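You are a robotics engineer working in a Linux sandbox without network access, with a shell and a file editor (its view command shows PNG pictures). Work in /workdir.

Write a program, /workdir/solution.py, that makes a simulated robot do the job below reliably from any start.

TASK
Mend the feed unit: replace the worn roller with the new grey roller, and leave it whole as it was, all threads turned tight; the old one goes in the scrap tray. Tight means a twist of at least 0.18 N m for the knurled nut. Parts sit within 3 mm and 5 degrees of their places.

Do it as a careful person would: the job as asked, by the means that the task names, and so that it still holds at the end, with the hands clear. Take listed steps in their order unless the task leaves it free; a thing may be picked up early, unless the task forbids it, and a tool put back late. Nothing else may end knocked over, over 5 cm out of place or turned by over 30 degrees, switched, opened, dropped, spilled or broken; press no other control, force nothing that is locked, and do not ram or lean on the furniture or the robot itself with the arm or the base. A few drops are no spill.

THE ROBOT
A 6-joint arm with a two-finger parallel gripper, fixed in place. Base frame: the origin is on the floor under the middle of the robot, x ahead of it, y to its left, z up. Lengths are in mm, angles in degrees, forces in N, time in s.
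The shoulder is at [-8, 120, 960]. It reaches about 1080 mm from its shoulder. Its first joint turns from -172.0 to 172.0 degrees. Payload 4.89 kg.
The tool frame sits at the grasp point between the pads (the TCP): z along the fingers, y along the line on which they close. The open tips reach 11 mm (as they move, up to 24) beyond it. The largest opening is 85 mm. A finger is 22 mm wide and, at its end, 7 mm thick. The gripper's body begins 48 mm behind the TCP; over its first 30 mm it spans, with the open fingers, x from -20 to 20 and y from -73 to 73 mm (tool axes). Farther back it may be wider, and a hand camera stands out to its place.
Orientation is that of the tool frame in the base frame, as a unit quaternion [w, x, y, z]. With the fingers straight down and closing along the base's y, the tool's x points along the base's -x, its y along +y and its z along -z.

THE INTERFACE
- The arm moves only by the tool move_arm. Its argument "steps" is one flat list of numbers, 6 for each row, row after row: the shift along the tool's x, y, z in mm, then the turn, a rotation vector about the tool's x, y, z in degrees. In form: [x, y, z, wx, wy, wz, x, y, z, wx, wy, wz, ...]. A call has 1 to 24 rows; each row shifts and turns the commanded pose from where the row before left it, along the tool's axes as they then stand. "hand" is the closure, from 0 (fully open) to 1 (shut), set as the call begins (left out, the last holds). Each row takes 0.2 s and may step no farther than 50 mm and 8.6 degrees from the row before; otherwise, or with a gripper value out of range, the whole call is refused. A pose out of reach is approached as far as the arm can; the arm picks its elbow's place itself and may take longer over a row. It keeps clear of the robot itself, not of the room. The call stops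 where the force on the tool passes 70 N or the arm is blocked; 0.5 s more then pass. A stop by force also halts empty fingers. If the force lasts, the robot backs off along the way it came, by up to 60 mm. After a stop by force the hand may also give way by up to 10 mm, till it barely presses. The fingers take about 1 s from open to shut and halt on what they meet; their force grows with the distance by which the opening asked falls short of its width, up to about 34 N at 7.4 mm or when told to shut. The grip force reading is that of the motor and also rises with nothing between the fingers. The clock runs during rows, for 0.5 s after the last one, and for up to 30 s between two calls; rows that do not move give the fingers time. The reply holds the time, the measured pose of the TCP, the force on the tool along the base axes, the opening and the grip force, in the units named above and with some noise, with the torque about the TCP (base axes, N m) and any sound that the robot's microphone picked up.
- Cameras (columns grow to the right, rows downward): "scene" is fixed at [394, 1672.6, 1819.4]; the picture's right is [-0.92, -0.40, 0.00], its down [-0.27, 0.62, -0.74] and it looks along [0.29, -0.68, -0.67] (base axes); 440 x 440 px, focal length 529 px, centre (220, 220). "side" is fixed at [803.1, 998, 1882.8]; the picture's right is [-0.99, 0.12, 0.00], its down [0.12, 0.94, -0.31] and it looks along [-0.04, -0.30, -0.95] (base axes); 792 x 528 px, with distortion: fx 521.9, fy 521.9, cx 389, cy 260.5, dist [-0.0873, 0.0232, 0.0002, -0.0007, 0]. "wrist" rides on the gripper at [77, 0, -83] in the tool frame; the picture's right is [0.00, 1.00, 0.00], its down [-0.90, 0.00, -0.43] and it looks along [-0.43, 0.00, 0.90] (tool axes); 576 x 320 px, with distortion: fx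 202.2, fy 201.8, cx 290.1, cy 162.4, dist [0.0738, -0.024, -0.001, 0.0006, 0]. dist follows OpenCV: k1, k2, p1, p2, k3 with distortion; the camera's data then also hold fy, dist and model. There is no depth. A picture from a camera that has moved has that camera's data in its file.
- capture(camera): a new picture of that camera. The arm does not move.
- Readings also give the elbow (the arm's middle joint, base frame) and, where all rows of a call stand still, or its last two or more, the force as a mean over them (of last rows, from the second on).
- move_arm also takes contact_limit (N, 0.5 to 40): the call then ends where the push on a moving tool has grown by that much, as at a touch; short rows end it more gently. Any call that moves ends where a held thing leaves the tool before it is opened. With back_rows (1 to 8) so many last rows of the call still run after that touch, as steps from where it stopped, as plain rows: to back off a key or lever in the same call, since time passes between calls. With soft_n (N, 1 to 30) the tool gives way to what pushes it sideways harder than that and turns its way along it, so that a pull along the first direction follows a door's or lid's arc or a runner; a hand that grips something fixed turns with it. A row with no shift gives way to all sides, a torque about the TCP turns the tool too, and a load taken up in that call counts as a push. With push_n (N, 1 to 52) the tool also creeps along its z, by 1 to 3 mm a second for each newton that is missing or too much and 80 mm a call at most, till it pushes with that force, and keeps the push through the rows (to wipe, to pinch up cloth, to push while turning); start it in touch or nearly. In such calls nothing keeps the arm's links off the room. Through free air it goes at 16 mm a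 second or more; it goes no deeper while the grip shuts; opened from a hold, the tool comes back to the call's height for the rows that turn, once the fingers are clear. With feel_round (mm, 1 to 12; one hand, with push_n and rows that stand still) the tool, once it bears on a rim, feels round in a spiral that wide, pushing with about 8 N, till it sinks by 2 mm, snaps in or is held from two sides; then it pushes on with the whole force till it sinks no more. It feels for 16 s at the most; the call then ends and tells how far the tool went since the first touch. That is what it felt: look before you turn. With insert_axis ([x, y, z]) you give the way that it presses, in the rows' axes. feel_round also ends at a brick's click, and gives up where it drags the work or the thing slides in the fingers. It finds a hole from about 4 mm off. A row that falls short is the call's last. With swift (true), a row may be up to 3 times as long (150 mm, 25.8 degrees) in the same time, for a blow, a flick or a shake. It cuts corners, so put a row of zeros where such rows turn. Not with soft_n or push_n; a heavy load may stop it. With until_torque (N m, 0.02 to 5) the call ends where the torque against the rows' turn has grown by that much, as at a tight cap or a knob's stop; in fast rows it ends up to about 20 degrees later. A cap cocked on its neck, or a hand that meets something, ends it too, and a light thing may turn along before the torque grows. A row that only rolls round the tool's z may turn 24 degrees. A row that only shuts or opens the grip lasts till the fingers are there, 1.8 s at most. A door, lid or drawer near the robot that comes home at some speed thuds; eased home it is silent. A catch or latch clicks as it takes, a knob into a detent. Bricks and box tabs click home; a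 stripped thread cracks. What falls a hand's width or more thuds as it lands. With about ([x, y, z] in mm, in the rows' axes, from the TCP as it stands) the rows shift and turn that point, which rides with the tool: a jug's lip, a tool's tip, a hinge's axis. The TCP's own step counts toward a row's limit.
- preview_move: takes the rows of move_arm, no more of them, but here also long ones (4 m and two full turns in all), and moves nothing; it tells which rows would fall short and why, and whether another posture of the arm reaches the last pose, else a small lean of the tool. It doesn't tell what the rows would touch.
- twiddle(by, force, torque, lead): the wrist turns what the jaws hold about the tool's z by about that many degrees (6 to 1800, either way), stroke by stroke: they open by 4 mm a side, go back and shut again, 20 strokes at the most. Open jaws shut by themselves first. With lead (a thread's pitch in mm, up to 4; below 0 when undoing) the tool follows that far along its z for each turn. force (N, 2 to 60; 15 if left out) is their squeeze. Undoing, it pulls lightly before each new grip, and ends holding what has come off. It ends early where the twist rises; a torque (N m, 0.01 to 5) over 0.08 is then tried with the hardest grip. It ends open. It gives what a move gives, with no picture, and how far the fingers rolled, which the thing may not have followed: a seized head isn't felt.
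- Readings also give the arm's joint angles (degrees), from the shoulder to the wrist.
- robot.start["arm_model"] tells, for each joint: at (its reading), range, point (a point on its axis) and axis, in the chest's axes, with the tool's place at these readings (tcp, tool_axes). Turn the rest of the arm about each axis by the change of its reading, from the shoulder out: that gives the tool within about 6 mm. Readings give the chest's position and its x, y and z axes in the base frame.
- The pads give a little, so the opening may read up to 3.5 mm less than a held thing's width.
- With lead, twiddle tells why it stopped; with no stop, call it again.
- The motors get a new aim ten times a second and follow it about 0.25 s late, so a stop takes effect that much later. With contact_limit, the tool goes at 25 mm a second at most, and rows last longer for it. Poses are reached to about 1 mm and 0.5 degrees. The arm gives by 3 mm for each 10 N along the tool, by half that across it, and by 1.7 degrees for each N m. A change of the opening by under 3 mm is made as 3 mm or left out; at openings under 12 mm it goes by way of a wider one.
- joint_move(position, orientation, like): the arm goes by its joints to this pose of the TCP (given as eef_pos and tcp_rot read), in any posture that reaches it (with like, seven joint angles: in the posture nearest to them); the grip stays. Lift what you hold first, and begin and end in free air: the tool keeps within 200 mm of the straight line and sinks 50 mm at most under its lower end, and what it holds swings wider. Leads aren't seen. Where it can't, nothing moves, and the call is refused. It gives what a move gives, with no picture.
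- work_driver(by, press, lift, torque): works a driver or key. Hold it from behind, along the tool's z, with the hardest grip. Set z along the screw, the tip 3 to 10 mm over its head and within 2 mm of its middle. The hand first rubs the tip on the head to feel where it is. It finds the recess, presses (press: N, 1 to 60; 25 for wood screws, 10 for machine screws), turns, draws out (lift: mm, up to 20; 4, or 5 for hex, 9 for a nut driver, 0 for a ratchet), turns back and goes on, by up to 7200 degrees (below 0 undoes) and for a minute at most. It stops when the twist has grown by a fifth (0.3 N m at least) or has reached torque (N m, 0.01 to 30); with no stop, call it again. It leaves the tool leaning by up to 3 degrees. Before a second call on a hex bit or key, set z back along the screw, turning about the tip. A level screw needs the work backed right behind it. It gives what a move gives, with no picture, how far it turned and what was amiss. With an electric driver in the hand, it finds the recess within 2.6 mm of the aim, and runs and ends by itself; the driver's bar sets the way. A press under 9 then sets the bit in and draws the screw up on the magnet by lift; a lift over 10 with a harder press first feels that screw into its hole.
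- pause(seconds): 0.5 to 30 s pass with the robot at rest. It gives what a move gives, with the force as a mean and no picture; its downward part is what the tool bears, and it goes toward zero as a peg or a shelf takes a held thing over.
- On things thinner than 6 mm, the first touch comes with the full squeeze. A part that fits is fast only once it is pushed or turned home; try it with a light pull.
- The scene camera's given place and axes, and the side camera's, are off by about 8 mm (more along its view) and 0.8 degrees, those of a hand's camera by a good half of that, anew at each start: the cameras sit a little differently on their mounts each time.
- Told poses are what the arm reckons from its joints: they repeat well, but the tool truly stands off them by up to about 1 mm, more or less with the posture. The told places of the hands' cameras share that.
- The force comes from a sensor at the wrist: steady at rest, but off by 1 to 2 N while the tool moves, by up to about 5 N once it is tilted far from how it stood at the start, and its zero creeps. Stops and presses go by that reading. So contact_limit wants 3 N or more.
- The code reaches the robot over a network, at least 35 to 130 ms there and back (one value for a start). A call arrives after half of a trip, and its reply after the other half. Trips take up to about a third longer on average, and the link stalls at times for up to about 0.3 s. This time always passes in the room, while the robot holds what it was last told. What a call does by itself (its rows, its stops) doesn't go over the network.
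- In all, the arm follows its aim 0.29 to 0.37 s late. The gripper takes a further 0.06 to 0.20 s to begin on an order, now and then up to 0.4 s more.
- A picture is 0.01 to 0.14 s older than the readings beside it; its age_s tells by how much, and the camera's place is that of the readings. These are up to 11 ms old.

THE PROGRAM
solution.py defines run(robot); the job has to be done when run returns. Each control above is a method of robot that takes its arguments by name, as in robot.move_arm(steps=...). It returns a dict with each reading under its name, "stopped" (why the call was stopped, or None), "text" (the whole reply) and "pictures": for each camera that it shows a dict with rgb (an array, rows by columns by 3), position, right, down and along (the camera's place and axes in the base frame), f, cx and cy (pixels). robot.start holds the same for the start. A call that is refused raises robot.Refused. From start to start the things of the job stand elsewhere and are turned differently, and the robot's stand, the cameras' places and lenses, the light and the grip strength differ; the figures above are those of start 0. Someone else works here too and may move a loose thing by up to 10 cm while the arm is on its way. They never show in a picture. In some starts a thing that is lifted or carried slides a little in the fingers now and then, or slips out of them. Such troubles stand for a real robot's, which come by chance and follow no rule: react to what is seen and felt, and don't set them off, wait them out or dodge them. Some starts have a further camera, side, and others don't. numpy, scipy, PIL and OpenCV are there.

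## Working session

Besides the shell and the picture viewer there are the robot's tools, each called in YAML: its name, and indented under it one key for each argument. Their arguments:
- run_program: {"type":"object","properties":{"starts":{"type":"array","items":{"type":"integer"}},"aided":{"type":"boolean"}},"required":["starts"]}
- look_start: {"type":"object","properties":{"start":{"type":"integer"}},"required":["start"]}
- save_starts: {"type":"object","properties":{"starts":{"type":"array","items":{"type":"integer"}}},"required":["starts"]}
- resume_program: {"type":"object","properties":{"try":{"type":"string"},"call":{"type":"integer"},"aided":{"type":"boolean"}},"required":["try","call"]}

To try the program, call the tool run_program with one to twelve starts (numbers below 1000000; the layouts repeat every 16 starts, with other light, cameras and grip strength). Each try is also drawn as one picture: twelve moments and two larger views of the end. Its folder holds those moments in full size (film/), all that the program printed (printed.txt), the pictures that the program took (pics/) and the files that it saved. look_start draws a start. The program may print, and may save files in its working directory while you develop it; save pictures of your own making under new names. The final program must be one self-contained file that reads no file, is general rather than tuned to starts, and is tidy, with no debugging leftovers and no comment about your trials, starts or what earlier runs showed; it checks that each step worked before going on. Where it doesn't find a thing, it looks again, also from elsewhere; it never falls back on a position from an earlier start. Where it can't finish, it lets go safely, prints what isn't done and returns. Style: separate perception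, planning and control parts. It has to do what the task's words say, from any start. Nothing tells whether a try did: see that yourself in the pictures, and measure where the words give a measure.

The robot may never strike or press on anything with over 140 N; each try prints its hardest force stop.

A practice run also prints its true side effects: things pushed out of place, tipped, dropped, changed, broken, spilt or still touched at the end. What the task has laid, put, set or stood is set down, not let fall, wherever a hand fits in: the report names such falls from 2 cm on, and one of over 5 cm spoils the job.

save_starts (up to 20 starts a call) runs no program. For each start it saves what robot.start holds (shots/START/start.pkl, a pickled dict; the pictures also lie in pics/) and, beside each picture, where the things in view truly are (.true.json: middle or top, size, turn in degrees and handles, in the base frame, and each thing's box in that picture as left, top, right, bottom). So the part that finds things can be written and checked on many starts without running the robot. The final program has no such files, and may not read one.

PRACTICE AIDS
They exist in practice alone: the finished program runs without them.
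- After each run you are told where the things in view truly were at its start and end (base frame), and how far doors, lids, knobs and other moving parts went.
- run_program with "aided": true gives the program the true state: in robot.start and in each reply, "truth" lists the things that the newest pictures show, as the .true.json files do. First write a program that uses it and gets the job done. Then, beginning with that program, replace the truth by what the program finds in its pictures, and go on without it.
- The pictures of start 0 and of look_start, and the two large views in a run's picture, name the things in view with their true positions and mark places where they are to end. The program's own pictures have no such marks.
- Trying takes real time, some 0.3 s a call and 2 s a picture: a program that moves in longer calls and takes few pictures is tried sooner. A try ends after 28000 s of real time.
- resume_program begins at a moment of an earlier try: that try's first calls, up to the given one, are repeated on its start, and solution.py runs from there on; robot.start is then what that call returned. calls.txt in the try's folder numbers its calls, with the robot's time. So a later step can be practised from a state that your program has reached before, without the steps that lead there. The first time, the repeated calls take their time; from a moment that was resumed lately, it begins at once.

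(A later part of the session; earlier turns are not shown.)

```bash
cd /workdir && cat src/g_job.py
```

```text
# ======================================================================================
# The job
# ======================================================================================

TIGHT_TWIST = 0.30     # what the wrist reads when a nut is well over the twist that is asked
NUT_OPENING = NUT.width + 10
MOST_STEPS = 80        # the job takes about 15 steps when nothing goes wrong


class Worker:
    """Looks for things, and takes, carries and sets down parts."""

    def __init__(self, robot):
        self.robot = robot
        self.shape = ArmShape(robot.start)
        self.arm = Arm(robot, self.shape)
        self.scene = Scene()
        self.load = self.held = None      # the part in the fingers, and its pose in the tool frame

    def terrain(self, without=None):
        return Terrain(self.shape, self.scene.unit[:3, 3], self.scene.room, self.scene.bodies(without))

    def travel(self, goal):
        points = hand_points(self.arm.opening)
        if self.load:
            points = np.vstack([points, transform(self.held, body_points(self.load.kind))])
            self.arm.move(plan_route(self.terrain(), self.arm.aim, goal, points, 2, 16), 18)
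        else:
            self.arm.move(plan_route(self.terrain(), self.arm.aim, goal, points, 3, 20), 32, 16)

    def look(self):
        view = self.arm.look()
        if self.load:
            view.hide(transform(view.tool @ self.held, self.load.kind.hull))
        return view

    def look_around(self, target, height, count=3):
        views = []
        tools = plan_outlooks(self.terrain(), target, height, count)
        if tools and self.shape.turn_between(self.arm.aim, tools[0]) > self.shape.turn_between(self.arm.aim, tools[-1]):
            tools.reverse()
        for tool in tools:
            self.travel(tool)
            if not self.load:
                self.arm.open_to(85)
            views.append(self.look())
        return views

    # ---- Getting to know the bench

    def stereo_views(self, tool):
        views = []
        for shift in ((0, 0, 0), (0, 55, 0), (55, 0, 0), (0, -55, 0)):
            self.arm.move([self.shape.drawn_in(tool @ frame(shift), 10.0)], 45, 16)
            views.append(self.arm.look())
        return views

    def find_unit(self, height):
        """Looks down from high up, first where the scene camera points. Returns the views that show the unit."""
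        camera, shape = self.robot.start["pictures"]["scene"], self.shape
        eye, along = np.array(camera["position"]), np.array(camera["along"])
        azimuth = shape.azimuth(eye + along * (shape.origin[2] - 110 - eye[2]) / along[2])
        self.arm.move([shape.drawn_in(shifted(self.arm.aim, UP * (height - self.arm.aim[2, 3])))], 45)
        for swing in (0, -35, 35, -70, 70, 0):
            way = np.linspace(shape.azimuth(self.arm.aim[:3, 3]), azimuth + swing, 5)[1:]
            tools = [tool_down(shape.polar(angle, 620, height), angle) for angle in way]
            self.arm.move(tools, 45, 16)
            views = self.stereo_views(tools[-1])
            points = stereo_points(views[0], views[1:], height - 600, height - 50)
            if len(points) < 200:
                continue
            centre = shape.polar(azimuth + swing, 720, bench_height(points))
            region = Region(centre, 400, BenchMap(views, centre), 70)
            support, self.scene.unit = search_unit(views, self.scene.fitted(), region, centre[2], SINKING)
            if support > GOOD_SUPPORT:
                return views
        raise GiveUp("the feed unit was not found")

    def calibrate(self, views, reaches):
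        """Fits the unit and the camera's mount together."""
        solids = unit_solids(self.scene.fitted())
        self.scene.unit = fit_edges(views, solids, self.scene.unit, SINKING, reaches, calibrate=True)
        for view in views:
            view.hide_fingers()
        if edge_support(views, solids, self.scene.unit)[0] < GOOD_SUPPORT:
            raise Mishap("the views of the unit don't agree")

    def touch_unit(self):
        """Feels the height of a nut's top, which the pictures can't tell from the camera's height on the hand."""
        scene, arm = self.scene, self.arm
        nut = min(scene.nuts, key=lambda nut: self.shape.radius(scene.seat(nut)[:3, 3]))
        top = scene.seat(nut)[:3, 3] + UP * (NUT.height / 2 + finger_reach(0))
        touch = tool_down(top, np.mean(plan_strokes(self.terrain(nut), top)))
        above = self.shape.drawn_in(shifted(touch, UP * 40))
        self.travel(above)
        arm.close()
        if not arm.follow([shifted(touch, UP * 28), shifted(touch, -UP * 28)], 2.5, contact_limit=4.0):
            raise Mishap("the nut's top was not felt")
        rise = arm.pose[2, 3] - touch[2, 3]
        arm.move([shifted(above, UP * min(rise, 0))], 15)
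        arm.mount[:3] += rise * arm.look().told[2, :3]
        scene.lift_all(rise)

    def survey(self):
        """Maps the bench, finds the unit, the tray and the grey roller, and calibrates the hand camera."""
        scene, shape = self.scene, self.shape
        height = shape.origin[2] + 220
        self.arm.open_to(85)
        groups = [self.find_unit(height)]
        azimuth = shape.azimuth(scene.unit[:3, 3])
        for turn, aside in ((90, 20), (-90, -90)):
            place = np.append((scene.unit[:3, 3] + aside * heading(azimuth + 90))[:2], height - 25)
            groups.append(self.stereo_views(shape.drawn_in(tool_down(place, azimuth + turn), 60.0)))
        views = sum(groups, [])
        self.calibrate(views, (8, 6, 4, 2.5, 1.5))
        scene.set_room(np.vstack([stereo_points(group[0], group[1:], scene.bench - 25, height - 60)
                                  for group in groups]))
        views += self.look_around(scene.unit[:3, 3], 165, 4)
        self.calibrate(views[:12:2] + views[12:], (4, 2.5, 1.5, 1.5))
        self.touch_unit()
        for view in views:
            view.hide_fingers()
        scene.map = BenchMap(views[:12], scene.unit[:3, 3])
        for part in (scene.tray, scene.grey):
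            found = scene.candidates(views, part, scene.unit[:3, 3], 450)
            part.lost = not found or found[0][0] < GOOD_SUPPORT + 0.05
            part.pose = None if part.lost else found[0][1]
        scene.clear_room()

    def search(self, part):
        """Looks for a part that isn't where it was, from more and more places."""
        scene = self.scene
        last = np.append((scene.unit if part.pose is None else part.pose)[:2, 3], scene.bench)
        azimuth, views = self.shape.azimuth(last), []
        for turn, aside in ((0, 0), (-90, 170), (90, 170), (0, 120), (180, 120), (-90, 340)):
            views += self.look_around(last + aside * heading(azimuth + turn), 220)
            scene.track_unit(views)
            if scene.find_seated(views, part):
                return
            for support, pose in scene.candidates(views, part, last, 250 + aside)[:2]:
                if support < SURE_SUPPORT or part.kind is NUT:
                    support, pose = scene.examine(self.look_around(pose[:3, 3], 50 + part.kind.length), part, pose)
                if support > GOOD_SUPPORT:
                    part.turn_up(pose)
                    scene.clear_room()
                    return
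                part.rule_out(pose)
        raise GiveUp(f"the {part.kind.name} was not found")

    def search_unit_again(self):
        scene, views = self.scene, []
        for height in (190, 290):
            views += self.look_around(scene.unit[:3, 3], height)
            if scene.track_unit(views):
                return
            support, pose = search_unit(views, scene.fitted(), Region(scene.unit[:3, 3], 200, scene.map, 70),
                                        scene.bench)
            if support > GOOD_SUPPORT:
                scene.unit = upright(pose[:3, 3], yaw_of(scene.unit) + wrap(yaw_of(pose) - yaw_of(scene.unit), 180))
                return
        raise GiveUp("the feed unit was lost from sight")

    def sight_unit(self, view):
        """Follows the unit in a view from near by. Returns whether it has stayed about where it was."""
        before = self.scene.unit
        if not self.scene.track_unit([view]):
            self.search_unit_again()
            return False
        return gap(before, self.scene.unit) + abs(wrap(yaw_of(before) - yaw_of(self.scene.unit))) < 8

    def sight(self, part):
        """Follows a loose part in a view from near by. Returns how far it has moved."""
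        before = part.pose
        if self.scene.track([self.look()], part):
            return gap(before, part.pose)
        part.go_missing(before)
        raise Mishap(f"the {part.kind.name} is not where it was")

    # ---- Taking and setting down

    def descend(self, tool):
        """Goes straight to the pose with the empty hand, feeling its way."""
        arm = self.arm
        if arm.feel_to(tool, 5.0):
            if distance(arm.pose, tool) > 2.0:
                raise Mishap("the fingers met something on the way down")
            arm.follow([shifted(arm.aim, UP * 1.5)], 5.0)
        arm.settle(tool)

    def close_on(self, part):
        """Grips a part that sits on the unit, and moves to where that pushes the unit to neither side."""
        arm = self.arm
        if not arm.grip(part.kind.width):
            part.go_missing(self.scene.seat(part))
            raise Mishap(f"the fingers missed the {part.kind.name}")
        push = arm.push @ arm.aim[:3, 1]
        if abs(push) > 3.0:
            arm.follow([arm.aim @ frame((0, 0.15 * push, 0))], 5.0)

    def take_up(self, part, pose):
        self.load, self.held = part, measure_held(self.arm.look(), part.kind, in_fingers(self.arm.pose, pose))
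        part.fitted, part.pose, part.misses, part.grips = False, None, [], []

    def lift(self, height):
        """Lifts the gripped part. If it sticks, it is put back and let go."""
        start, part = self.arm.aim, self.load
        if self.arm.feel_to(shifted(start, UP * height), 4.0, 9.0):
            self.arm.feel_to(start, 4.0)
            part.go_missing(start @ self.held)
            self.let_go()
            raise Mishap(f"the {part.kind.name} sticks")

    def drag(self, part, tool, shift):
        """Draws a part out of a place where the fingers can't get round it."""
        arm = self.arm
        self.travel(shifted(tool, UP * 30))
        arm.close()
        if arm.feel_to(shifted(tool, -UP * 8), 3.0, 4.0):
            arm.drag(shift)
        part.go_missing(shifted(part.pose, shift))
        part.grips = []
        arm.move([shifted(arm.aim, UP * 30)], 12)

    def pick(self, part):
        """Takes a loose part and lifts it a little, or else draws it into the open."""
        arm, kind = self.arm, part.kind
        for _ in range(4):
            terrain = self.terrain(part)
            cost, tool, opening = plan_grip(terrain, kind, part.pose, arm.aim, kind.height + 25,
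                                            lambda tool: like_any(tool, part.grips))
            if cost + 100 * len(part.grips) > Terrain.PENALTIES[0]:
                drag_cost, *drag = plan_drag(terrain, self.scene.map, kind, part.pose)
                if drag_cost < cost + 100 * len(part.grips):
                    return self.drag(part, *drag)
            if tool is None:
                raise GiveUp(f"the {kind.name} is out of reach")
            arm.open_to(opening)
            self.travel(self.shape.drawn_in(backed_off(tool, kind.height + 25), 3.0))
            planned = part.pose
            if self.sight(part) < 8:
                break
        tool = follow_part(kind, tool, planned, part.pose)
        part.grips.append(tool)
        arm.move([backed_off(tool, kind.height + 10)], 15)
        self.descend(tool)
        if self.sight(part) > 4:
            raise Mishap(f"the {kind.name} has moved")
        if not arm.grip(kind.width):
            part.go_missing(part.pose)
            raise Mishap(f"the fingers missed the {kind.name}")
        self.take_up(part, part.pose)
        self.lift(25)

    def check_load(self, view):
        """Follows the held part in the fingers."""
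        support, held = track_held(view, self.load.kind, self.held)
        if support < HELD_SUPPORT:
            raise Mishap(f"the {self.load.kind.name} has shifted in the fingers")
        self.held = held

    def let_go(self):
        """Opens the fingers and draws them off the part."""
        part, arm = self.load, self.arm
        self.load = None
        arm.open_to(part.kind.width + FINGER_ROOM)
        arm.move([self.shape.drawn_in(backed_off(arm.aim, part.kind.height + 22), 1.0)], 12)

    def set_down(self, tool):
        """Lowers the held part till it stands, which it should with the tool at this pose, and lets it go."""
        part, arm = self.load, self.arm
        self.travel(shifted(tool, UP * 22))
        if not arm.feel_to(shifted(tool, -UP * 6), 3.0, 4.0):
            raise Mishap(f"nothing bears the {part.kind.name}")
        floor = TRAY_FLOOR if TRAY_FLOOR in self.scene.floors_under(tool @ self.held) else 0.0
        part.pose = settled(part.kind, arm.pose @ self.held, self.scene.bench + floor)
        self.let_go()
        part.lost = tilt_of(tool) > 20
        if not part.lost:
            self.sight(part)

    def park(self):
        scene = self.scene
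        neighbours = np.vstack([filled(body) for body in scene.bodies()])
        tool = plan_parking(self.terrain(), scene.map, self.load.kind, self.held, self.arm.aim, scene.unit, neighbours)
        if tool is None:
            raise GiveUp(f"there is no room to set the {self.load.kind.name} down")
        self.set_down(tool)

    def fetch(self, part):
        """Returns whether it got the part upright and by its middle; if not, the part now lies more handily."""
        self.pick(part)
        if self.load and (tilt_in_hand(part.kind, self.held) > 3 or abs(self.held[0, 3]) > 12
                          or self.held[2, 3] > finger_reach(part.kind.width) + 2):
            self.park()
        return self.load is not None


class Job(Worker):
    """The steps of the repair, each checked before the next."""

    def __init__(self, robot):
        super().__init__(robot)
        self.drawn = np.zeros(3)      # how far the unit has been drawn toward the robot
        self.nut_grip = None          # where the tool takes the nut that is being turned
        self.strokes = None           # the lowest and highest yaw of the strokes on that nut
        self.slides_back = 0
        self.both_tried = self.inspected = False

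    def hover_over(self, plan):
        """Goes over the tool pose that `plan` gives with its lift, till the unit is seen to stay. Returns the pose."""
        for _ in range(4):
            tool, lift = plan()
            if tool is None:
                raise GiveUp("a part of the unit is out of reach")
            self.travel(shifted(tool, UP * lift))
            unit = self.scene.unit
            if self.load:
                self.check_load(self.arm.look())
            if self.sight_unit(self.look()):
                return self.scene.unit @ inverse(unit) @ tool
        raise Mishap("the unit keeps moving")

    def reach_for(self, part, lift):
        """Brings the open fingers round a part on the shaft."""
        def plan():
            seat = self.scene.seat(part)
            _, tool, opening = plan_grip(self.terrain(part), part.kind, seat, self.arm.aim, lift,
                                         lambda tool: 10 * side_on(seat, tool) + 300 * tilt_of(tool))
            self.arm.open_to(opening or self.arm.opening)
            return tool, lift

        self.descend(self.hover_over(plan))

    def slide_unit(self, shift):
        """Slides the unit on the bench, holding it low down by its roller."""
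        scene, arm = self.scene, self.arm
        roller = scene.worn if scene.worn.fitted else scene.grey
        lift = STUD_TOP + 14 - (roller.kind.seat - roller.kind.height / 2)

        def plan():
            return plan_sliding(self.terrain(roller), roller.kind, scene.seat(roller), shift), lift

        arm.open_to(roller.kind.width + FINGER_ROOM)
        tool = self.hover_over(plan)
        before = scene.unit
        self.descend(tool)
        self.close_on(roller)
        give = 4.0 * unit_vector(shift)
        arm.feel_to(shifted(arm.aim, shift + give), 3.0, 30.0)
        arm.follow([shifted(arm.aim, -give)], 3.0)
        scene.unit = shifted(scene.unit, (arm.pose - tool)[:3, 3] * [1, 1, 0])
        arm.open_to(roller.kind.width + FINGER_ROOM)
        arm.move([shifted(arm.aim, UP * lift)], 12)
        self.sight_unit(self.look())
        return scene.unit[:3, 3] - before[:3, 3]

    def draw_unit_near(self):
        shift = plan_draw(self.shape, self.scene.unit)
        if shift is None:
            raise GiveUp("the feed unit is out of reach")
        if shift.any():
            self.drawn += self.slide_unit(shift)

    def reach_for_nut(self, nut):
        """Brings the open fingers round a nut on its stud, centred on it by feel."""
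        def plan():
            place = grip_at(NUT, self.scene.place(nut), 0)[:3, 3]
            self.strokes = plan_strokes(self.terrain(nut), place)
            return tool_down(place, self.strokes[0] + 90), 26 - nut.undone

        self.arm.open_to(NUT_OPENING)
        self.descend(self.hover_over(plan))
        self.close_on(nut)
        self.nut_grip = self.arm.aim[:3, 3].copy()
        self.arm.open_to(NUT_OPENING)

    def regrip(self, nut, yaw):
        """Takes a new grip on the nut at this yaw."""
        self.arm.move([tool_down(self.nut_grip, yaw)], 10, 22)
        self.close_on(nut)
        self.nut_grip[:2] = self.arm.aim[:2, 3]

    def stroke(self, nut, angle, press=0.0, **options):
        """Turns the gripped nut clockwise, following its thread. Returns why it was stopped, or None."""
        arm, start = self.arm, self.arm.yaw
        stopped = arm.roll(angle, angle / 360 * THREAD_PITCH + press, **options)
        nut.undone += (arm.yaw - start) / 360 * THREAD_PITCH
        if not stopped:
            self.nut_grip += 0.07 * arm.push
        return stopped

    def comes_off(self):
        """Pulls lightly at the gripped nut; it goes back down if its thread still holds."""
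        start = self.arm.aim
        if self.arm.feel_to(shifted(start, UP * 6), 1.0, 4.0):
            self.arm.follow([start], 5.0)
            return False
        return True

    def unscrew(self, nut):
        arm = self.arm
        self.reach_for_nut(nut)
        low, high = self.strokes
        while nut.undone < 2 * THREAD_LENGTH:
            self.regrip(nut, low)
            if self.stroke(nut, low - high):
                raise Mishap("the nut could not be turned")
            self.nut_grip[2] = arm.aim[2, 3]
            if nut.undone > THREAD_LENGTH + 0.2 and self.comes_off():
                nut.undone = THREAD_LENGTH
                self.take_up(nut, shifted(self.scene.place(nut), UP * 6))
                arm.move([shifted(arm.aim, UP * 12)], 6)
                return
            arm.open_to(NUT_OPENING)
        raise GiveUp("a nut doesn't come off")

    def lift_off(self, part):
        """Draws a part up off the shaft."""
        lift = STUD_TOP + 12 - (part.kind.seat - part.kind.height / 2)
        self.reach_for(part, lift)
        self.close_on(part)
        self.take_up(part, self.scene.seat(part))
        self.lift(lift)

    def take_off(self, part):
        self.draw_unit_near()
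        if part.kind is NUT:
            self.unscrew(part)
        else:
            self.lift_off(part)
        if part is not self.scene.worn:
            self.park()

    def scrap(self, part):
        """Stands the part in the middle of the tray."""
        scene = self.scene
        if self.load is not part and not self.fetch(part):
            return
        for _ in range(4):
            place = upright(scene.tray.pose[:3, 3] + UP * (TRAY_FLOOR - TRAY.height / 2 + part.kind.height / 2),
                            yaw_of(scene.tray.pose))
            tool = plan_scrapping(self.terrain(), part.kind, self.held, place, self.arm.aim)
            if tool is None:
                raise GiveUp("the scrap tray is out of reach")
            self.travel(self.shape.drawn_in(shifted(tool, UP * 45)))
            self.check_load(self.arm.look())
            if self.sight(scene.tray) < 8:
                return self.set_down(tool)
        raise Mishap("the tray keeps moving")

    def put_on(self, part):
        """Lowers the held part over its stud or the shaft, till it bears where it should."""
        scene, arm, kind = self.scene, self.arm, part.kind
        part.undone = THREAD_LENGTH if kind is NUT else 0.0
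        peg = (SHAFT_TOP if kind.round and kind is not NUT else STUD_TOP) - (kind.seat - kind.height / 2) - part.undone

        def plan():
            seat = shifted(scene.seat(part), UP * part.undone)
            if kind is not NUT:
                return plan_fitting(self.terrain(), kind, self.held, seat, arm.aim, peg + 20), peg + 20
            self.strokes = plan_strokes(self.terrain(), grip_at(NUT, scene.seat(part), 0)[:3, 3])
            return carrying(tool_down(seat[:3, 3], self.strokes[1]), self.held, seat), peg + 18

        tool = self.hover_over(plan)
        tool = carrying(tool, self.held, shifted(scene.seat(part), UP * part.undone))
        arm.move([shifted(tool, UP * (peg + 5))], 8)
        arm.settle(tool)
        arm.feel_to(shifted(tool, -UP * 5), 2.0 if kind is NUT else 4.0)
        caught = kind is not NUT
        if kind is NUT or arm.pose[2, 3] > tool[2, 3] + 3:
            caught |= arm.feel_round(3.0)
            arm.follow([shifted(arm.aim, UP * 2)], 5.0)
            arm.feel_to(shifted(arm.aim, UP * (tool[2, 3] - 5 - arm.aim[2, 3])), 3.0)
        if not -4 < arm.pose[2, 3] - tool[2, 3] < (3.0 if caught else 1.6):
            arm.feel_to(shifted(tool, UP * (peg + 18)), 5.0, 12.0)
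            raise Mishap(f"the {kind.name} didn't go on")
        part.fitted, part.tight = True, False

    def start_thread(self, nut):
        """Gives the held nut its first turn on the stud, pressing lightly."""
        arm, (low, high) = self.arm, self.strokes
        axis, start = (arm.pose @ self.held)[:3, 3] * [1, 1, 0], arm.aim
        arm.follow([upright(axis + UP * (angle / 360 * THREAD_PITCH - 0.7), angle) @ shifted(start, -axis)
                    for angle in np.linspace(0, low - high, 7)], 5.0, 12.0, swift=True)
        nut.undone -= (high - low) / 360 * THREAD_PITCH
        self.nut_grip = axis + (arm.aim - arm.pose)[:3, 3] * [1, 1, 0] + 0.15 * arm.push
        self.load = None
        arm.open_to(NUT_OPENING)

    def fit(self, part):
        self.draw_unit_near()
        if not self.fetch(part):
            return
        self.put_on(part)
        if part.kind is NUT:
            self.start_thread(part)
            return self.screw_down(part)
        self.let_go()
        view = self.look()
        self.scene.track_unit([view])
        if not self.scene.is_seated([view], part):
            part.go_missing(self.scene.seat(part))
            raise Mishap(f"the {part.kind.name} is not seen on its seat")

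    def wrench(self, low):
        """Turns the gripped nut in small steps, no farther than to this yaw. Returns whether it came tight."""
        twists = [0.0, 0.0]
        while sorted(twists)[-2] < TIGHT_TWIST and self.arm.yaw > low:
            self.arm.roll(3.0)
            twists.append(self.arm.twist)
        return sorted(twists)[-2] >= TIGHT_TWIST

    def screw_down(self, nut, snug=False):
        """Turns a nut that is on its stud, between the open fingers, till it is tight."""
        arm, (low, high) = self.arm, self.strokes
        self.nut_grip[2] = grip_at(NUT, self.scene.seat(nut), 0)[2, 3] + 0.5
        nut.tight = False
        for _ in range(int(360 * (nut.undone + 4) / THREAD_PITCH / (high - low))):
            self.regrip(nut, high)
            snug = snug or self.stroke(nut, high - low, 0.7 * (nut.undone > THREAD_LENGTH - 0.2),
                                       turn=22.5 if nut.undone > 1.0 else 9.0, until_torque=0.15)
            nut.tight = bool(snug) and self.wrench(low)
            arm.open_to(NUT_OPENING)
            if nut.tight:
                nut.undone = 0.0
                arm.move([shifted(arm.aim, UP * 26)], 12)
                return
        nut.undone = THREAD_LENGTH
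        raise Mishap("the nut doesn't come tight")

    def tighten(self, nut):
        self.reach_for_nut(nut)
        self.screw_down(nut)

    def try_again(self, nut):
        """Makes sure that a nut has stayed tight while the other was tightened."""
        self.reach_for_nut(nut)
        self.screw_down(nut, snug=True)
        self.both_tried = True

    def slide_back(self):
        self.slides_back += 1
        self.drawn += self.slide_unit(-self.drawn)

    def inspect(self):
        """Looks the finished work over. What isn't seen in its place counts as lost."""
        scene = self.scene
        views = self.look_around(scene.unit[:3, 3], 190)
        if not scene.track_unit(views):
            return self.search_unit_again()
        for nut in scene.nuts:
            if not scene.is_seated(views, nut):
                nut.go_missing(scene.seat(nut))
        views = self.look_around(scene.tray.pose[:3, 3] - UP * TRAY.height / 2, 190, 2)
        for part in (scene.tray, scene.worn):
            if not scene.track(views, part):
                part.go_missing(part.pose)
        self.inspected = not any(part.lost for part in scene.things)

    def next_step(self):
        """The step that the state of things calls for, followed by its part if it has one; None when all is done."""
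        scene = self.scene
        if scene.map is None:
            return self.survey,
        for part in scene.things:
            if part.lost:
                return self.search, part
        if scene.worn.fitted:
            return self.take_off, next(part for part in (*scene.nuts, scene.plate, scene.bush, scene.worn) if part.fitted)
        if not scene.is_scrapped(scene.worn):
            return self.scrap, scene.worn
        for part in (scene.grey, scene.bush, scene.plate, *scene.nuts):
            if not part.fitted:
                return self.fit, part
            if part.kind is NUT and not part.tight:
                return self.tighten, part
        if not self.both_tried:
            return self.try_again, scene.nuts[0]
        if np.linalg.norm(self.drawn) > 2.5 and self.slides_back < 2:
            return self.slide_back,
        return None if self.inspected else (self.inspect,)

    def recover(self):
        """Gets the hand clear and empty after a mishap."""
        arm = self.arm
        if self.load and arm.width_held is None:
            self.load.go_missing(arm.pose @ self.held)
            self.load = None
        if self.load:
            self.park()
        else:
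            arm.open_to(arm.opening + 8 * arm.shut)
            arm.feel_to(self.shape.drawn_in(backed_off(arm.aim, 45), 1.0), 5.0, 15.0)

    def work(self):
        """Takes step after step till all is done; after a mishap the hand is first got clear."""
        troubled = False
        for _ in range(MOST_STEPS):
            step = (self.recover,) if troubled else self.next_step()
            if step is None:
                return
            try:
                step[0](*step[1:])
                troubled = False
            except Mishap as mishap:
                print("Trying again:", mishap)
                troubled = True
        raise GiveUp("too much went wrong")

    def leave_off(self):
        """Sets down what is in the fingers, if need be right where the hand is, and gets the hand clear."""
        arm = self.arm
        with suppress(Mishap, GiveUp):
            self.recover()
        with suppress(Mishap):
            if self.load:
                arm.feel_to(shifted(arm.aim, UP * (self.scene.bench - arm.aim[2, 3])), 4.0, 4.0)
                self.let_go()
        with suppress(Mishap):
            arm.feel_to(self.shape.drawn_in(shifted(arm.aim, UP * 80)), 5.0, 15.0)

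    def left_to_do(self):
        scene = self.scene
        jobs = [] if scene.is_scrapped(scene.worn) else ["the worn roller is not in the tray"]
        jobs += [f"the {part.kind.name} is not fitted" for part in scene.parts[1:] if not part.fitted]
        jobs += ["a nut is not tight" for nut in scene.nuts if nut.fitted and not nut.tight and not scene.worn.fitted]
        return jobs or ["the last checks were not made"]


def run(robot):
    job = Job(robot)
    try:
        job.work()
        print("Done: the grey roller is in, both nuts are tight and the worn roller is in the tray.")
    except GiveUp as reason:
        job.leave_off()
        print(f"Stopped, since {reason}. Not done: {'; '.join(job.left_to_do())}.")
```

```bash
cd /workdir && cat src/d_room.py src/d_scene.py
```

```text
def stereo_points(reference, others, lowest, highest):
    """Points on whatever has texture, found by sweeping a level plane through views from near one another."""
    eye = reference.pose()[:3, 3]
    rows, columns = reference.free.shape
    coarse = np.stack(np.meshgrid(np.arange(0, columns + 8, 8), np.arange(0, rows + 8, 8)), -1)
    fine = np.stack(np.meshgrid(np.arange(columns), np.arange(rows)), -1).astype(np.float32)
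    rays = reference.rays(coarse)
    rays /= np.maximum(-rays[..., 2:], 0.2)
    drops = 1 / np.linspace(1 / (eye[2] - lowest), 1 / (eye[2] - highest), 80)

    def enlarge(field):
        return cv2.remap(field.astype(np.float32), fine[..., 0] / 8, fine[..., 1] / 8, cv2.INTER_LINEAR)

    def mean(image):
        return cv2.blur(image, (7, 7))

    grey = reference.image.mean(2)
    level = mean(grey)
    spread = np.maximum(mean(grey * grey) - level ** 2, 0) + 1
    greys = [np.dstack([view.image.mean(2), view.free.astype(np.float32)]) for view in others]
    match = np.zeros((len(drops), rows, columns), np.float32)
    for index, drop in enumerate(drops):
        scores = []
        for view, image in zip(others, greys):
            seen, free = cv2.split(view.sample(enlarge(view.project(eye + rays * drop)), image))
            seen_level = mean(seen)
            seen_spread = np.maximum(mean(seen * seen) - seen_level ** 2, 0) + 1
            score = (mean(seen * grey) - seen_level * level) / (0.5 * (spread + seen_spread))
            scores.append(np.where(mean(free) > 0.99, score, 0))
        match[index] = np.sort(scores, 0)[-3:].mean(0)
    best = match.argmax(0)
    rival = np.where(np.abs(np.arange(len(drops))[:, None, None] - best) > 3, match, 0).max(0)
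    sure = (match.max(0) > 0.75) & (match.max(0) > rival + 0.15) & (best > 0) & (best < len(drops) - 1)
    sure &= cv2.erode(reference.free, np.ones((7, 7), np.uint8)) > 0
    sure &= np.hypot(cv2.Sobel(grey, cv2.CV_32F, 1, 0), cv2.Sobel(grey, cv2.CV_32F, 0, 1)) > 25
    return (eye + enlarge(rays) * drops[best][..., None])[sure]


def bench_height(points):
    """The lowest height at which many of the points lie."""
    counts, borders = np.histogram(points[:, 2], np.arange(points[:, 2].min(), points[:, 2].max() + 8, 4))
    counts = ndimage.gaussian_filter1d(counts.astype(float), 1.5)
    peaks = np.flatnonzero((counts == ndimage.maximum_filter1d(counts, 5)) & (counts > 0.3 * counts.max()))
    return float(borders[peaks[0]] + 2)


def obstacle_tops(points, bench, cell=6.0):
    """One point for the top of each cell in which something stands; stray points are left out."""
    points = points[points[:, 2] > bench + 14]
    points = points[cKDTree(points).query_ball_point(points, 10.0, return_length=True) >= 10]
    points = points[np.argsort(-points[:, 2])]
    _, first = np.unique(np.floor(points[:, :2] / cell), axis=0, return_index=True)
    return points[first]


class BenchMap:
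    """Where the bench is bare, as the distances of each spot from clutter, from bare bench and from the edge."""

    def __init__(self, views, centre):
        self.grid = Grid(centre, 480, 3.0)
        plain, dark, seen = np.zeros((3, *self.grid.xy.shape[:2]))
        near = np.linalg.norm(self.grid.xy - centre[:2], axis=-1) < 300
        for view in views:
            rgb, shown = self.grid.look(view, centre[2])
            if (shown & near).sum() < 2000:
                continue
            relative = np.log((rgb + 10) / (usual_colour(rgb[shown & near]) + 10))
            light = relative.mean(-1)
            even = ndimage.maximum_filter(light, 3) - ndimage.minimum_filter(light, 3) < 0.14
            plain += shown & even & (np.ptp(relative, axis=-1) < 0.16) & (light > -0.6)
            dark += shown & (light < -0.7)
            seen += shown
        labels, _ = ndimage.label(ndimage.binary_opening((plain > 0.6 * seen) & (seen >= 3), np.ones((3, 3))))
        bare = (labels > 0) & (labels == np.argmax(np.bincount(labels[near & (labels > 0)], minlength=1)))
        beyond = ndimage.binary_opening(dark >= 0.8 * seen, np.ones((25, 25)))
        self.from_clutter, self.from_edge, self.from_bare = (
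            self.grid.cell * ndimage.distance_transform_edt(np.pad(mask, 1, constant_values=border))[1:-1, 1:-1]
            for mask, border in ((bare, False), (~beyond, False), (~bare, True)))


@dataclass
class Region:
    """Where to search: within a radius of a point and no farther than `slack` from bare bench."""
    centre: np.ndarray
    radius: float
    bench: BenchMap
    slack: float

    def holds(self, xy):
        return ((np.linalg.norm(xy - self.centre[:2], axis=-1) <= self.radius)
                & (self.bench.grid.value(self.bench.from_bare, xy) <= self.slack))


@dataclass(eq=False)
class Part:
    """A part, the stud or shaft that it belongs on, and what is known of it."""
    kind: Kind
    stud: int = 0
    fitted: bool = True
    pose: np.ndarray = None      # where it was last seen, while it is loose
    lost: bool = False
    undone: float = 0.0          # how far a nut stands above its seat
    tight: bool = False
    misses: list = field(default_factory=list)     # where it was looked for in vain
    grips: list = field(default_factory=list)      # the tool poses tried on it since it was last held

    def go_missing(self, pose):
        self.fitted, self.lost, self.pose = False, True, pose
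        self.misses.append(pose)

    def rule_out(self, pose):
        self.misses += [pose] * 3

    def turn_up(self, pose):
        """Takes note of where it was found, a long part the same way round as before."""
        if not self.kind.round and self.pose is not None and pose[:3, 0] @ self.pose[:3, 0] < 0:
            pose = pose @ upright((0, 0, 0), 180)
        self.lost, self.pose = False, pose


SURE_SUPPORT = 0.58     # shares of a model's edges that the pictures confirm
GOOD_SUPPORT = 0.36
FAIR_SUPPORT = 0.30
HELD_SUPPORT = 0.25
TIPS = [(0, 0, 0), (25, 0, 0), (-25, 0, 0), (0, 15, 0), (0, -15, 0)]
NEAR, FAR = (2.5, 1.5, 1.5), (9, 6, 4, 2.5, 1.5)      # how many pixels off an edge is sought, round by round


def as_screen(solid):
    """The solid as something that only hides others."""
    return Solid(solid.hull, weight=0.0)


def inside(points, body, margin):
    """Which points lie over or under a convex body, or within the margin of it."""
    return depth_inside(cv2.convexHull(body[:, :2].astype(np.float32))[:, 0].astype(float), points[:, :2]) > -margin


def in_fingers(tool, pose):
    """A part's pose in the tool frame, once the fingers have centred and squared it."""
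    held = inverse(tool) @ pose
    z = unit_vector(held[:3, 2] * [1, 0, 1])
    y = np.array([0.0, np.copysign(1.0, held[1, 1]), 0.0])
    return frame(held[:3, 3] * [1, 0, 1], np.stack([np.cross(y, z), y, z], 1))


def level_axes(tool):
    """Axes with y along the fingers' closing line and z up."""
    return rotation(UP * (bearing(tool[:3, 1]) - 90))


def measure_held(view, kind, held):
    """A part's pose in the tool frame just after it is gripped, while its height is still known."""
    play = (3, 0.5, 0, 0, 0, 0 if kind.round else 0.3)
    pose = fit_edges([view], kind.solids, view.tool @ held, play, (4, 2.5, 1.5, 1.5), axes=level_axes(view.tool))
    return inverse(view.tool) @ pose if edge_support([view], kind.solids, pose)[0] > GOOD_SUPPORT else held


def track_held(view, kind, held):
    """The (edge support, pose in the tool frame) of a held part that may have slid down or pivoted."""
    def fit(slide, play, handicap):
        pose = fit_edges([view], kind.solids, shifted(start, -UP * slide), play, (4, 2.5, 1.5),
                         axes=level_axes(view.tool))
        return edge_support([view], kind.solids, pose)[0] - handicap, pose

    start, slides = view.tool @ held, np.arange(0, min(kind.height, 24), 3.0)
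    slid = [fit(slide, (0.1, 0.1, 5, 0, 0, 0), 0.07) for slide in slides]
    fits = [fit(0.0, (0.4, 0.4, 0, 0, 0, 0), 0.0)] + [item for item in slid if item[1][2, 3] < start[2, 3] - 1.2]
    fits += [fit(slide, (0.5, 0.1, 5, 0, 10, 0), 0.15) for slide in slides]
    support, pose = max(fits, key=lambda item: item[0])
    return support, inverse(view.tool) @ pose


class Scene:
    """What is known of the bench and of the things on it."""

    def __init__(self):
        self.worn, self.grey = Part(WORN_ROLLER), Part(GREY_ROLLER, fitted=False)
        self.bush, self.plate, self.nuts = Part(BUSH), Part(PLATE), [Part(NUT, -1), Part(NUT, 1)]
        self.tray = Part(TRAY, fitted=False)
        self.parts = [self.worn, self.grey, self.bush, self.plate, *self.nuts]
        self.things = [self.tray, *self.parts]
        self.unit = self.map = None
        self.room = np.zeros((0, 3))

    @property
    def bench(self):
        return self.unit[2, 3]

    def fitted(self):
        return [(part.kind, part.stud) for part in self.parts if part.fitted]

    def seat(self, part):
        return self.unit @ seat_offset(part.kind, part.stud)

    def place(self, part):
        return shifted(self.seat(part), UP * part.undone) if part.fitted else part.pose

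    def bodies(self, without=None):
        """The hulls of the things whose place is known."""
        bodies = [transform(self.unit, solid.hull) for solid in BARE_UNIT]
        bodies += [transform(self.place(part), part.kind.hull) for part in self.parts
                   if part is not without and not part.lost and self.place(part) is not None]
        if self.tray is not without and self.tray.pose is not None:
            bodies += [transform(self.tray.pose, wall) for wall in TRAY_WALLS]
        return bodies

    def lift_all(self, rise):
        self.unit = shifted(self.unit, UP * rise)
        self.room = self.room + UP * rise
        for part in (self.grey, self.tray):
            part.pose = None if part.pose is None else shifted(part.pose, UP * rise)

    def set_room(self, points):
        self.room = obstacle_tops(points, self.bench)
        self.clear_room()

    def clear_room(self):
        """Takes the points that belong to the known things out of the room."""
        for body in self.bodies():
            self.room = self.room[~inside(self.room, body, 12)]

    def screened(self, views, part, pose):
        """The views without what the other things hide of a part at this pose."""
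        bodies = [body for body in self.bodies(without=part)
                  if body[:, 2].max() > lowest_point(part.kind, pose) + 5 and part.kind is not TRAY
                  and np.linalg.norm(body[:, :2].mean(0) - pose[:2, 3]) > 5]
        return [view.without(body for body in bodies
                             if np.linalg.norm(body[:, :2] - view.pose()[:2, 3], axis=1).min() < gap(view.pose(), pose))
                for view in views]

    def track_unit(self, views):
        """Follows the unit by its fixed parts. Returns whether it was seen."""
        solids = BARE_UNIT + [as_screen(solid) for solid in unit_solids(self.fitted())[len(BARE_UNIT):]]
        fits = [fit_edges(views, solids, self.unit, FLAT, reaches) for reaches in (NEAR, FAR)]
        (support, count), pose = max(((edge_support(views, solids, pose), pose) for pose in fits),
                                     key=lambda fit: fit[0])
        if support > GOOD_SUPPORT and count > 80:
            self.unit = pose
            return True
        return False

    def track(self, views, part):
        """Follows a loose part that has moved little. Returns whether it was seen."""
        views = self.screened(views, part, part.pose)
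        support, pose = max((best_fit(views, part.kind, [part.pose], reaches=reaches) for reaches in (NEAR, FAR)),
                            key=lambda fit: fit[0])
        if support > SURE_SUPPORT or support > FAIR_SUPPORT and looks_like(views, part.kind, pose):
            part.pose = pose
            return True
        return False

    def floors(self):
        """The (hull, height over the bench) of the things that a loose part may come to rest on."""
        floors = [(transform(self.unit, BARE_UNIT[0].hull), BASE_TOP)]
        if self.tray.pose is not None:
            floors.append((transform(self.tray.pose, TRAY.hull), TRAY_FLOOR))
        if self.plate.fitted:
            floors.append((transform(self.seat(self.plate), PLATE.hull), PLATE.seat + PLATE.height / 2))
        return floors

    def floors_under(self, pose):
        return [height for hull, height in self.floors() if inside(pose[None, :3, 3], hull, 0)[0]] or [0.0]

    def is_taken(self, point, part):
        """Whether something other than the part is known to be at this point."""
        return any(inside(point[None], body, 3)[0] and body[:, 2].min() - 3 < point[2] < body[:, 2].max() + 3
                   for body in self.bodies(without=part))

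    def match(self, views, part, place, floor):
        """The (edge support, pose) of the best way for the part to rest at about this (x, y, yaw)."""
        poses = resting_poses(part.kind, *place, self.bench + floor)
        middle = poses[0][:3, 3]
        near = seeing(self.screened(seeing(views, middle, 8), part, poses[0]), middle, 4)
        if not near or not looks_like(near, part.kind, poses[0]):
            return 0.0, poses[0]
        support, pose = best_fit(near, part.kind, poses)
        possible = part is self.tray or floor in self.floors_under(pose) and not self.is_taken(pose[:3, 3], part)
        return support * (possible and looks_like(near, part.kind, pose)), pose

    def candidates(self, views, part, centre, radius):
        """The (edge support, pose) of all that may be this loose part, the likeliest first."""
        regions = [(Region(centre, radius, self.map, 80 if part is self.tray else 35), 0.0)]
        if part is not self.tray:
            regions += [(Region(hull.mean(0), 75, self.map, 200), height) for hull, height in self.floors()]
        found = []
        for region, floor in regions:
            others = [body for body in self.bodies(without=part) if body[:, 2].max() > self.bench + floor + 3]
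            for place in likely_places([view.without(others) for view in views], part.kind, region, self.bench + floor):
                support, pose = self.match(views, part, place, floor)
                support -= 0.1 * self.map.grid.value(self.map.from_bare, pose[:3, 3]) / region.slack
                if support > HELD_SUPPORT and sum(gap(pose, miss) < 10 for miss in part.misses) < 3:
                    found.append((support, pose))
        found.sort(key=lambda item: -item[0])
        return [item for rank, item in enumerate(found) if all(gap(item[1], pose) > 15 for _, pose in found[:rank])]

    def examine(self, views, part, pose):
        """The (edge support, pose) of a candidate in views from near by, where it may also prove to be tilted."""
        floor = min(self.floors_under(pose), key=lambda height: abs(self.bench + height - lowest_point(part.kind, pose)))
        support, pose = self.match(views, part, (*pose[:2, 3], yaw_of(pose)), floor)
        views = self.screened(views, part, pose)
        tilted = best_fit(views, part.kind, [pose @ frame(axes=rotation(tip)) for tip in TIPS], ANYHOW, FAR[:2] + FAR)
        if part is not self.tray and tilted[0] > support + 0.1 and looks_like(views, part.kind, tilted[1]):
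            return tilted
        return support, pose

    def may_be_seated(self, part):
        """Whether the part's seat is open and has all that belongs under it."""
        if part is self.tray:
            return False
        under = [other.kind.seat for other in self.parts if other.fitted and other.kind is not NUT]
        if part.kind is NUT:
            return self.plate.fitted
        return len(under) == [GREY_ROLLER.seat, BUSH.seat, PLATE.seat].index(part.kind.seat)

    def is_seated(self, views, part, least=HELD_SUPPORT):
        """Whether a part that nothing covers is seen at its place on the unit."""
        seat = shifted(self.seat(part), UP * part.undone)
        support, pose = best_fit(self.screened(views, part, seat), part.kind, [seat], reaches=(3, 2, 1.5))
        return support > least and gap(pose, seat) < 2.5

    def find_seated(self, views, part):
        """Whether a lost part has come to rest on its shaft or stud. It then counts as fitted."""
        if self.may_be_seated(part):
            for part.undone in (THREAD_LENGTH, THREAD_LENGTH / 2, 0.0) if part.kind is NUT else (0.0,):
                if self.is_seated(views, part, GOOD_SUPPORT):
                    part.fitted, part.lost, part.tight, part.pose = True, False, False, None
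                    return True
        return False

    def is_scrapped(self, part):
        return not (part.fitted or part.lost or part.pose is None) and TRAY_FLOOR in self.floors_under(part.pose)
```

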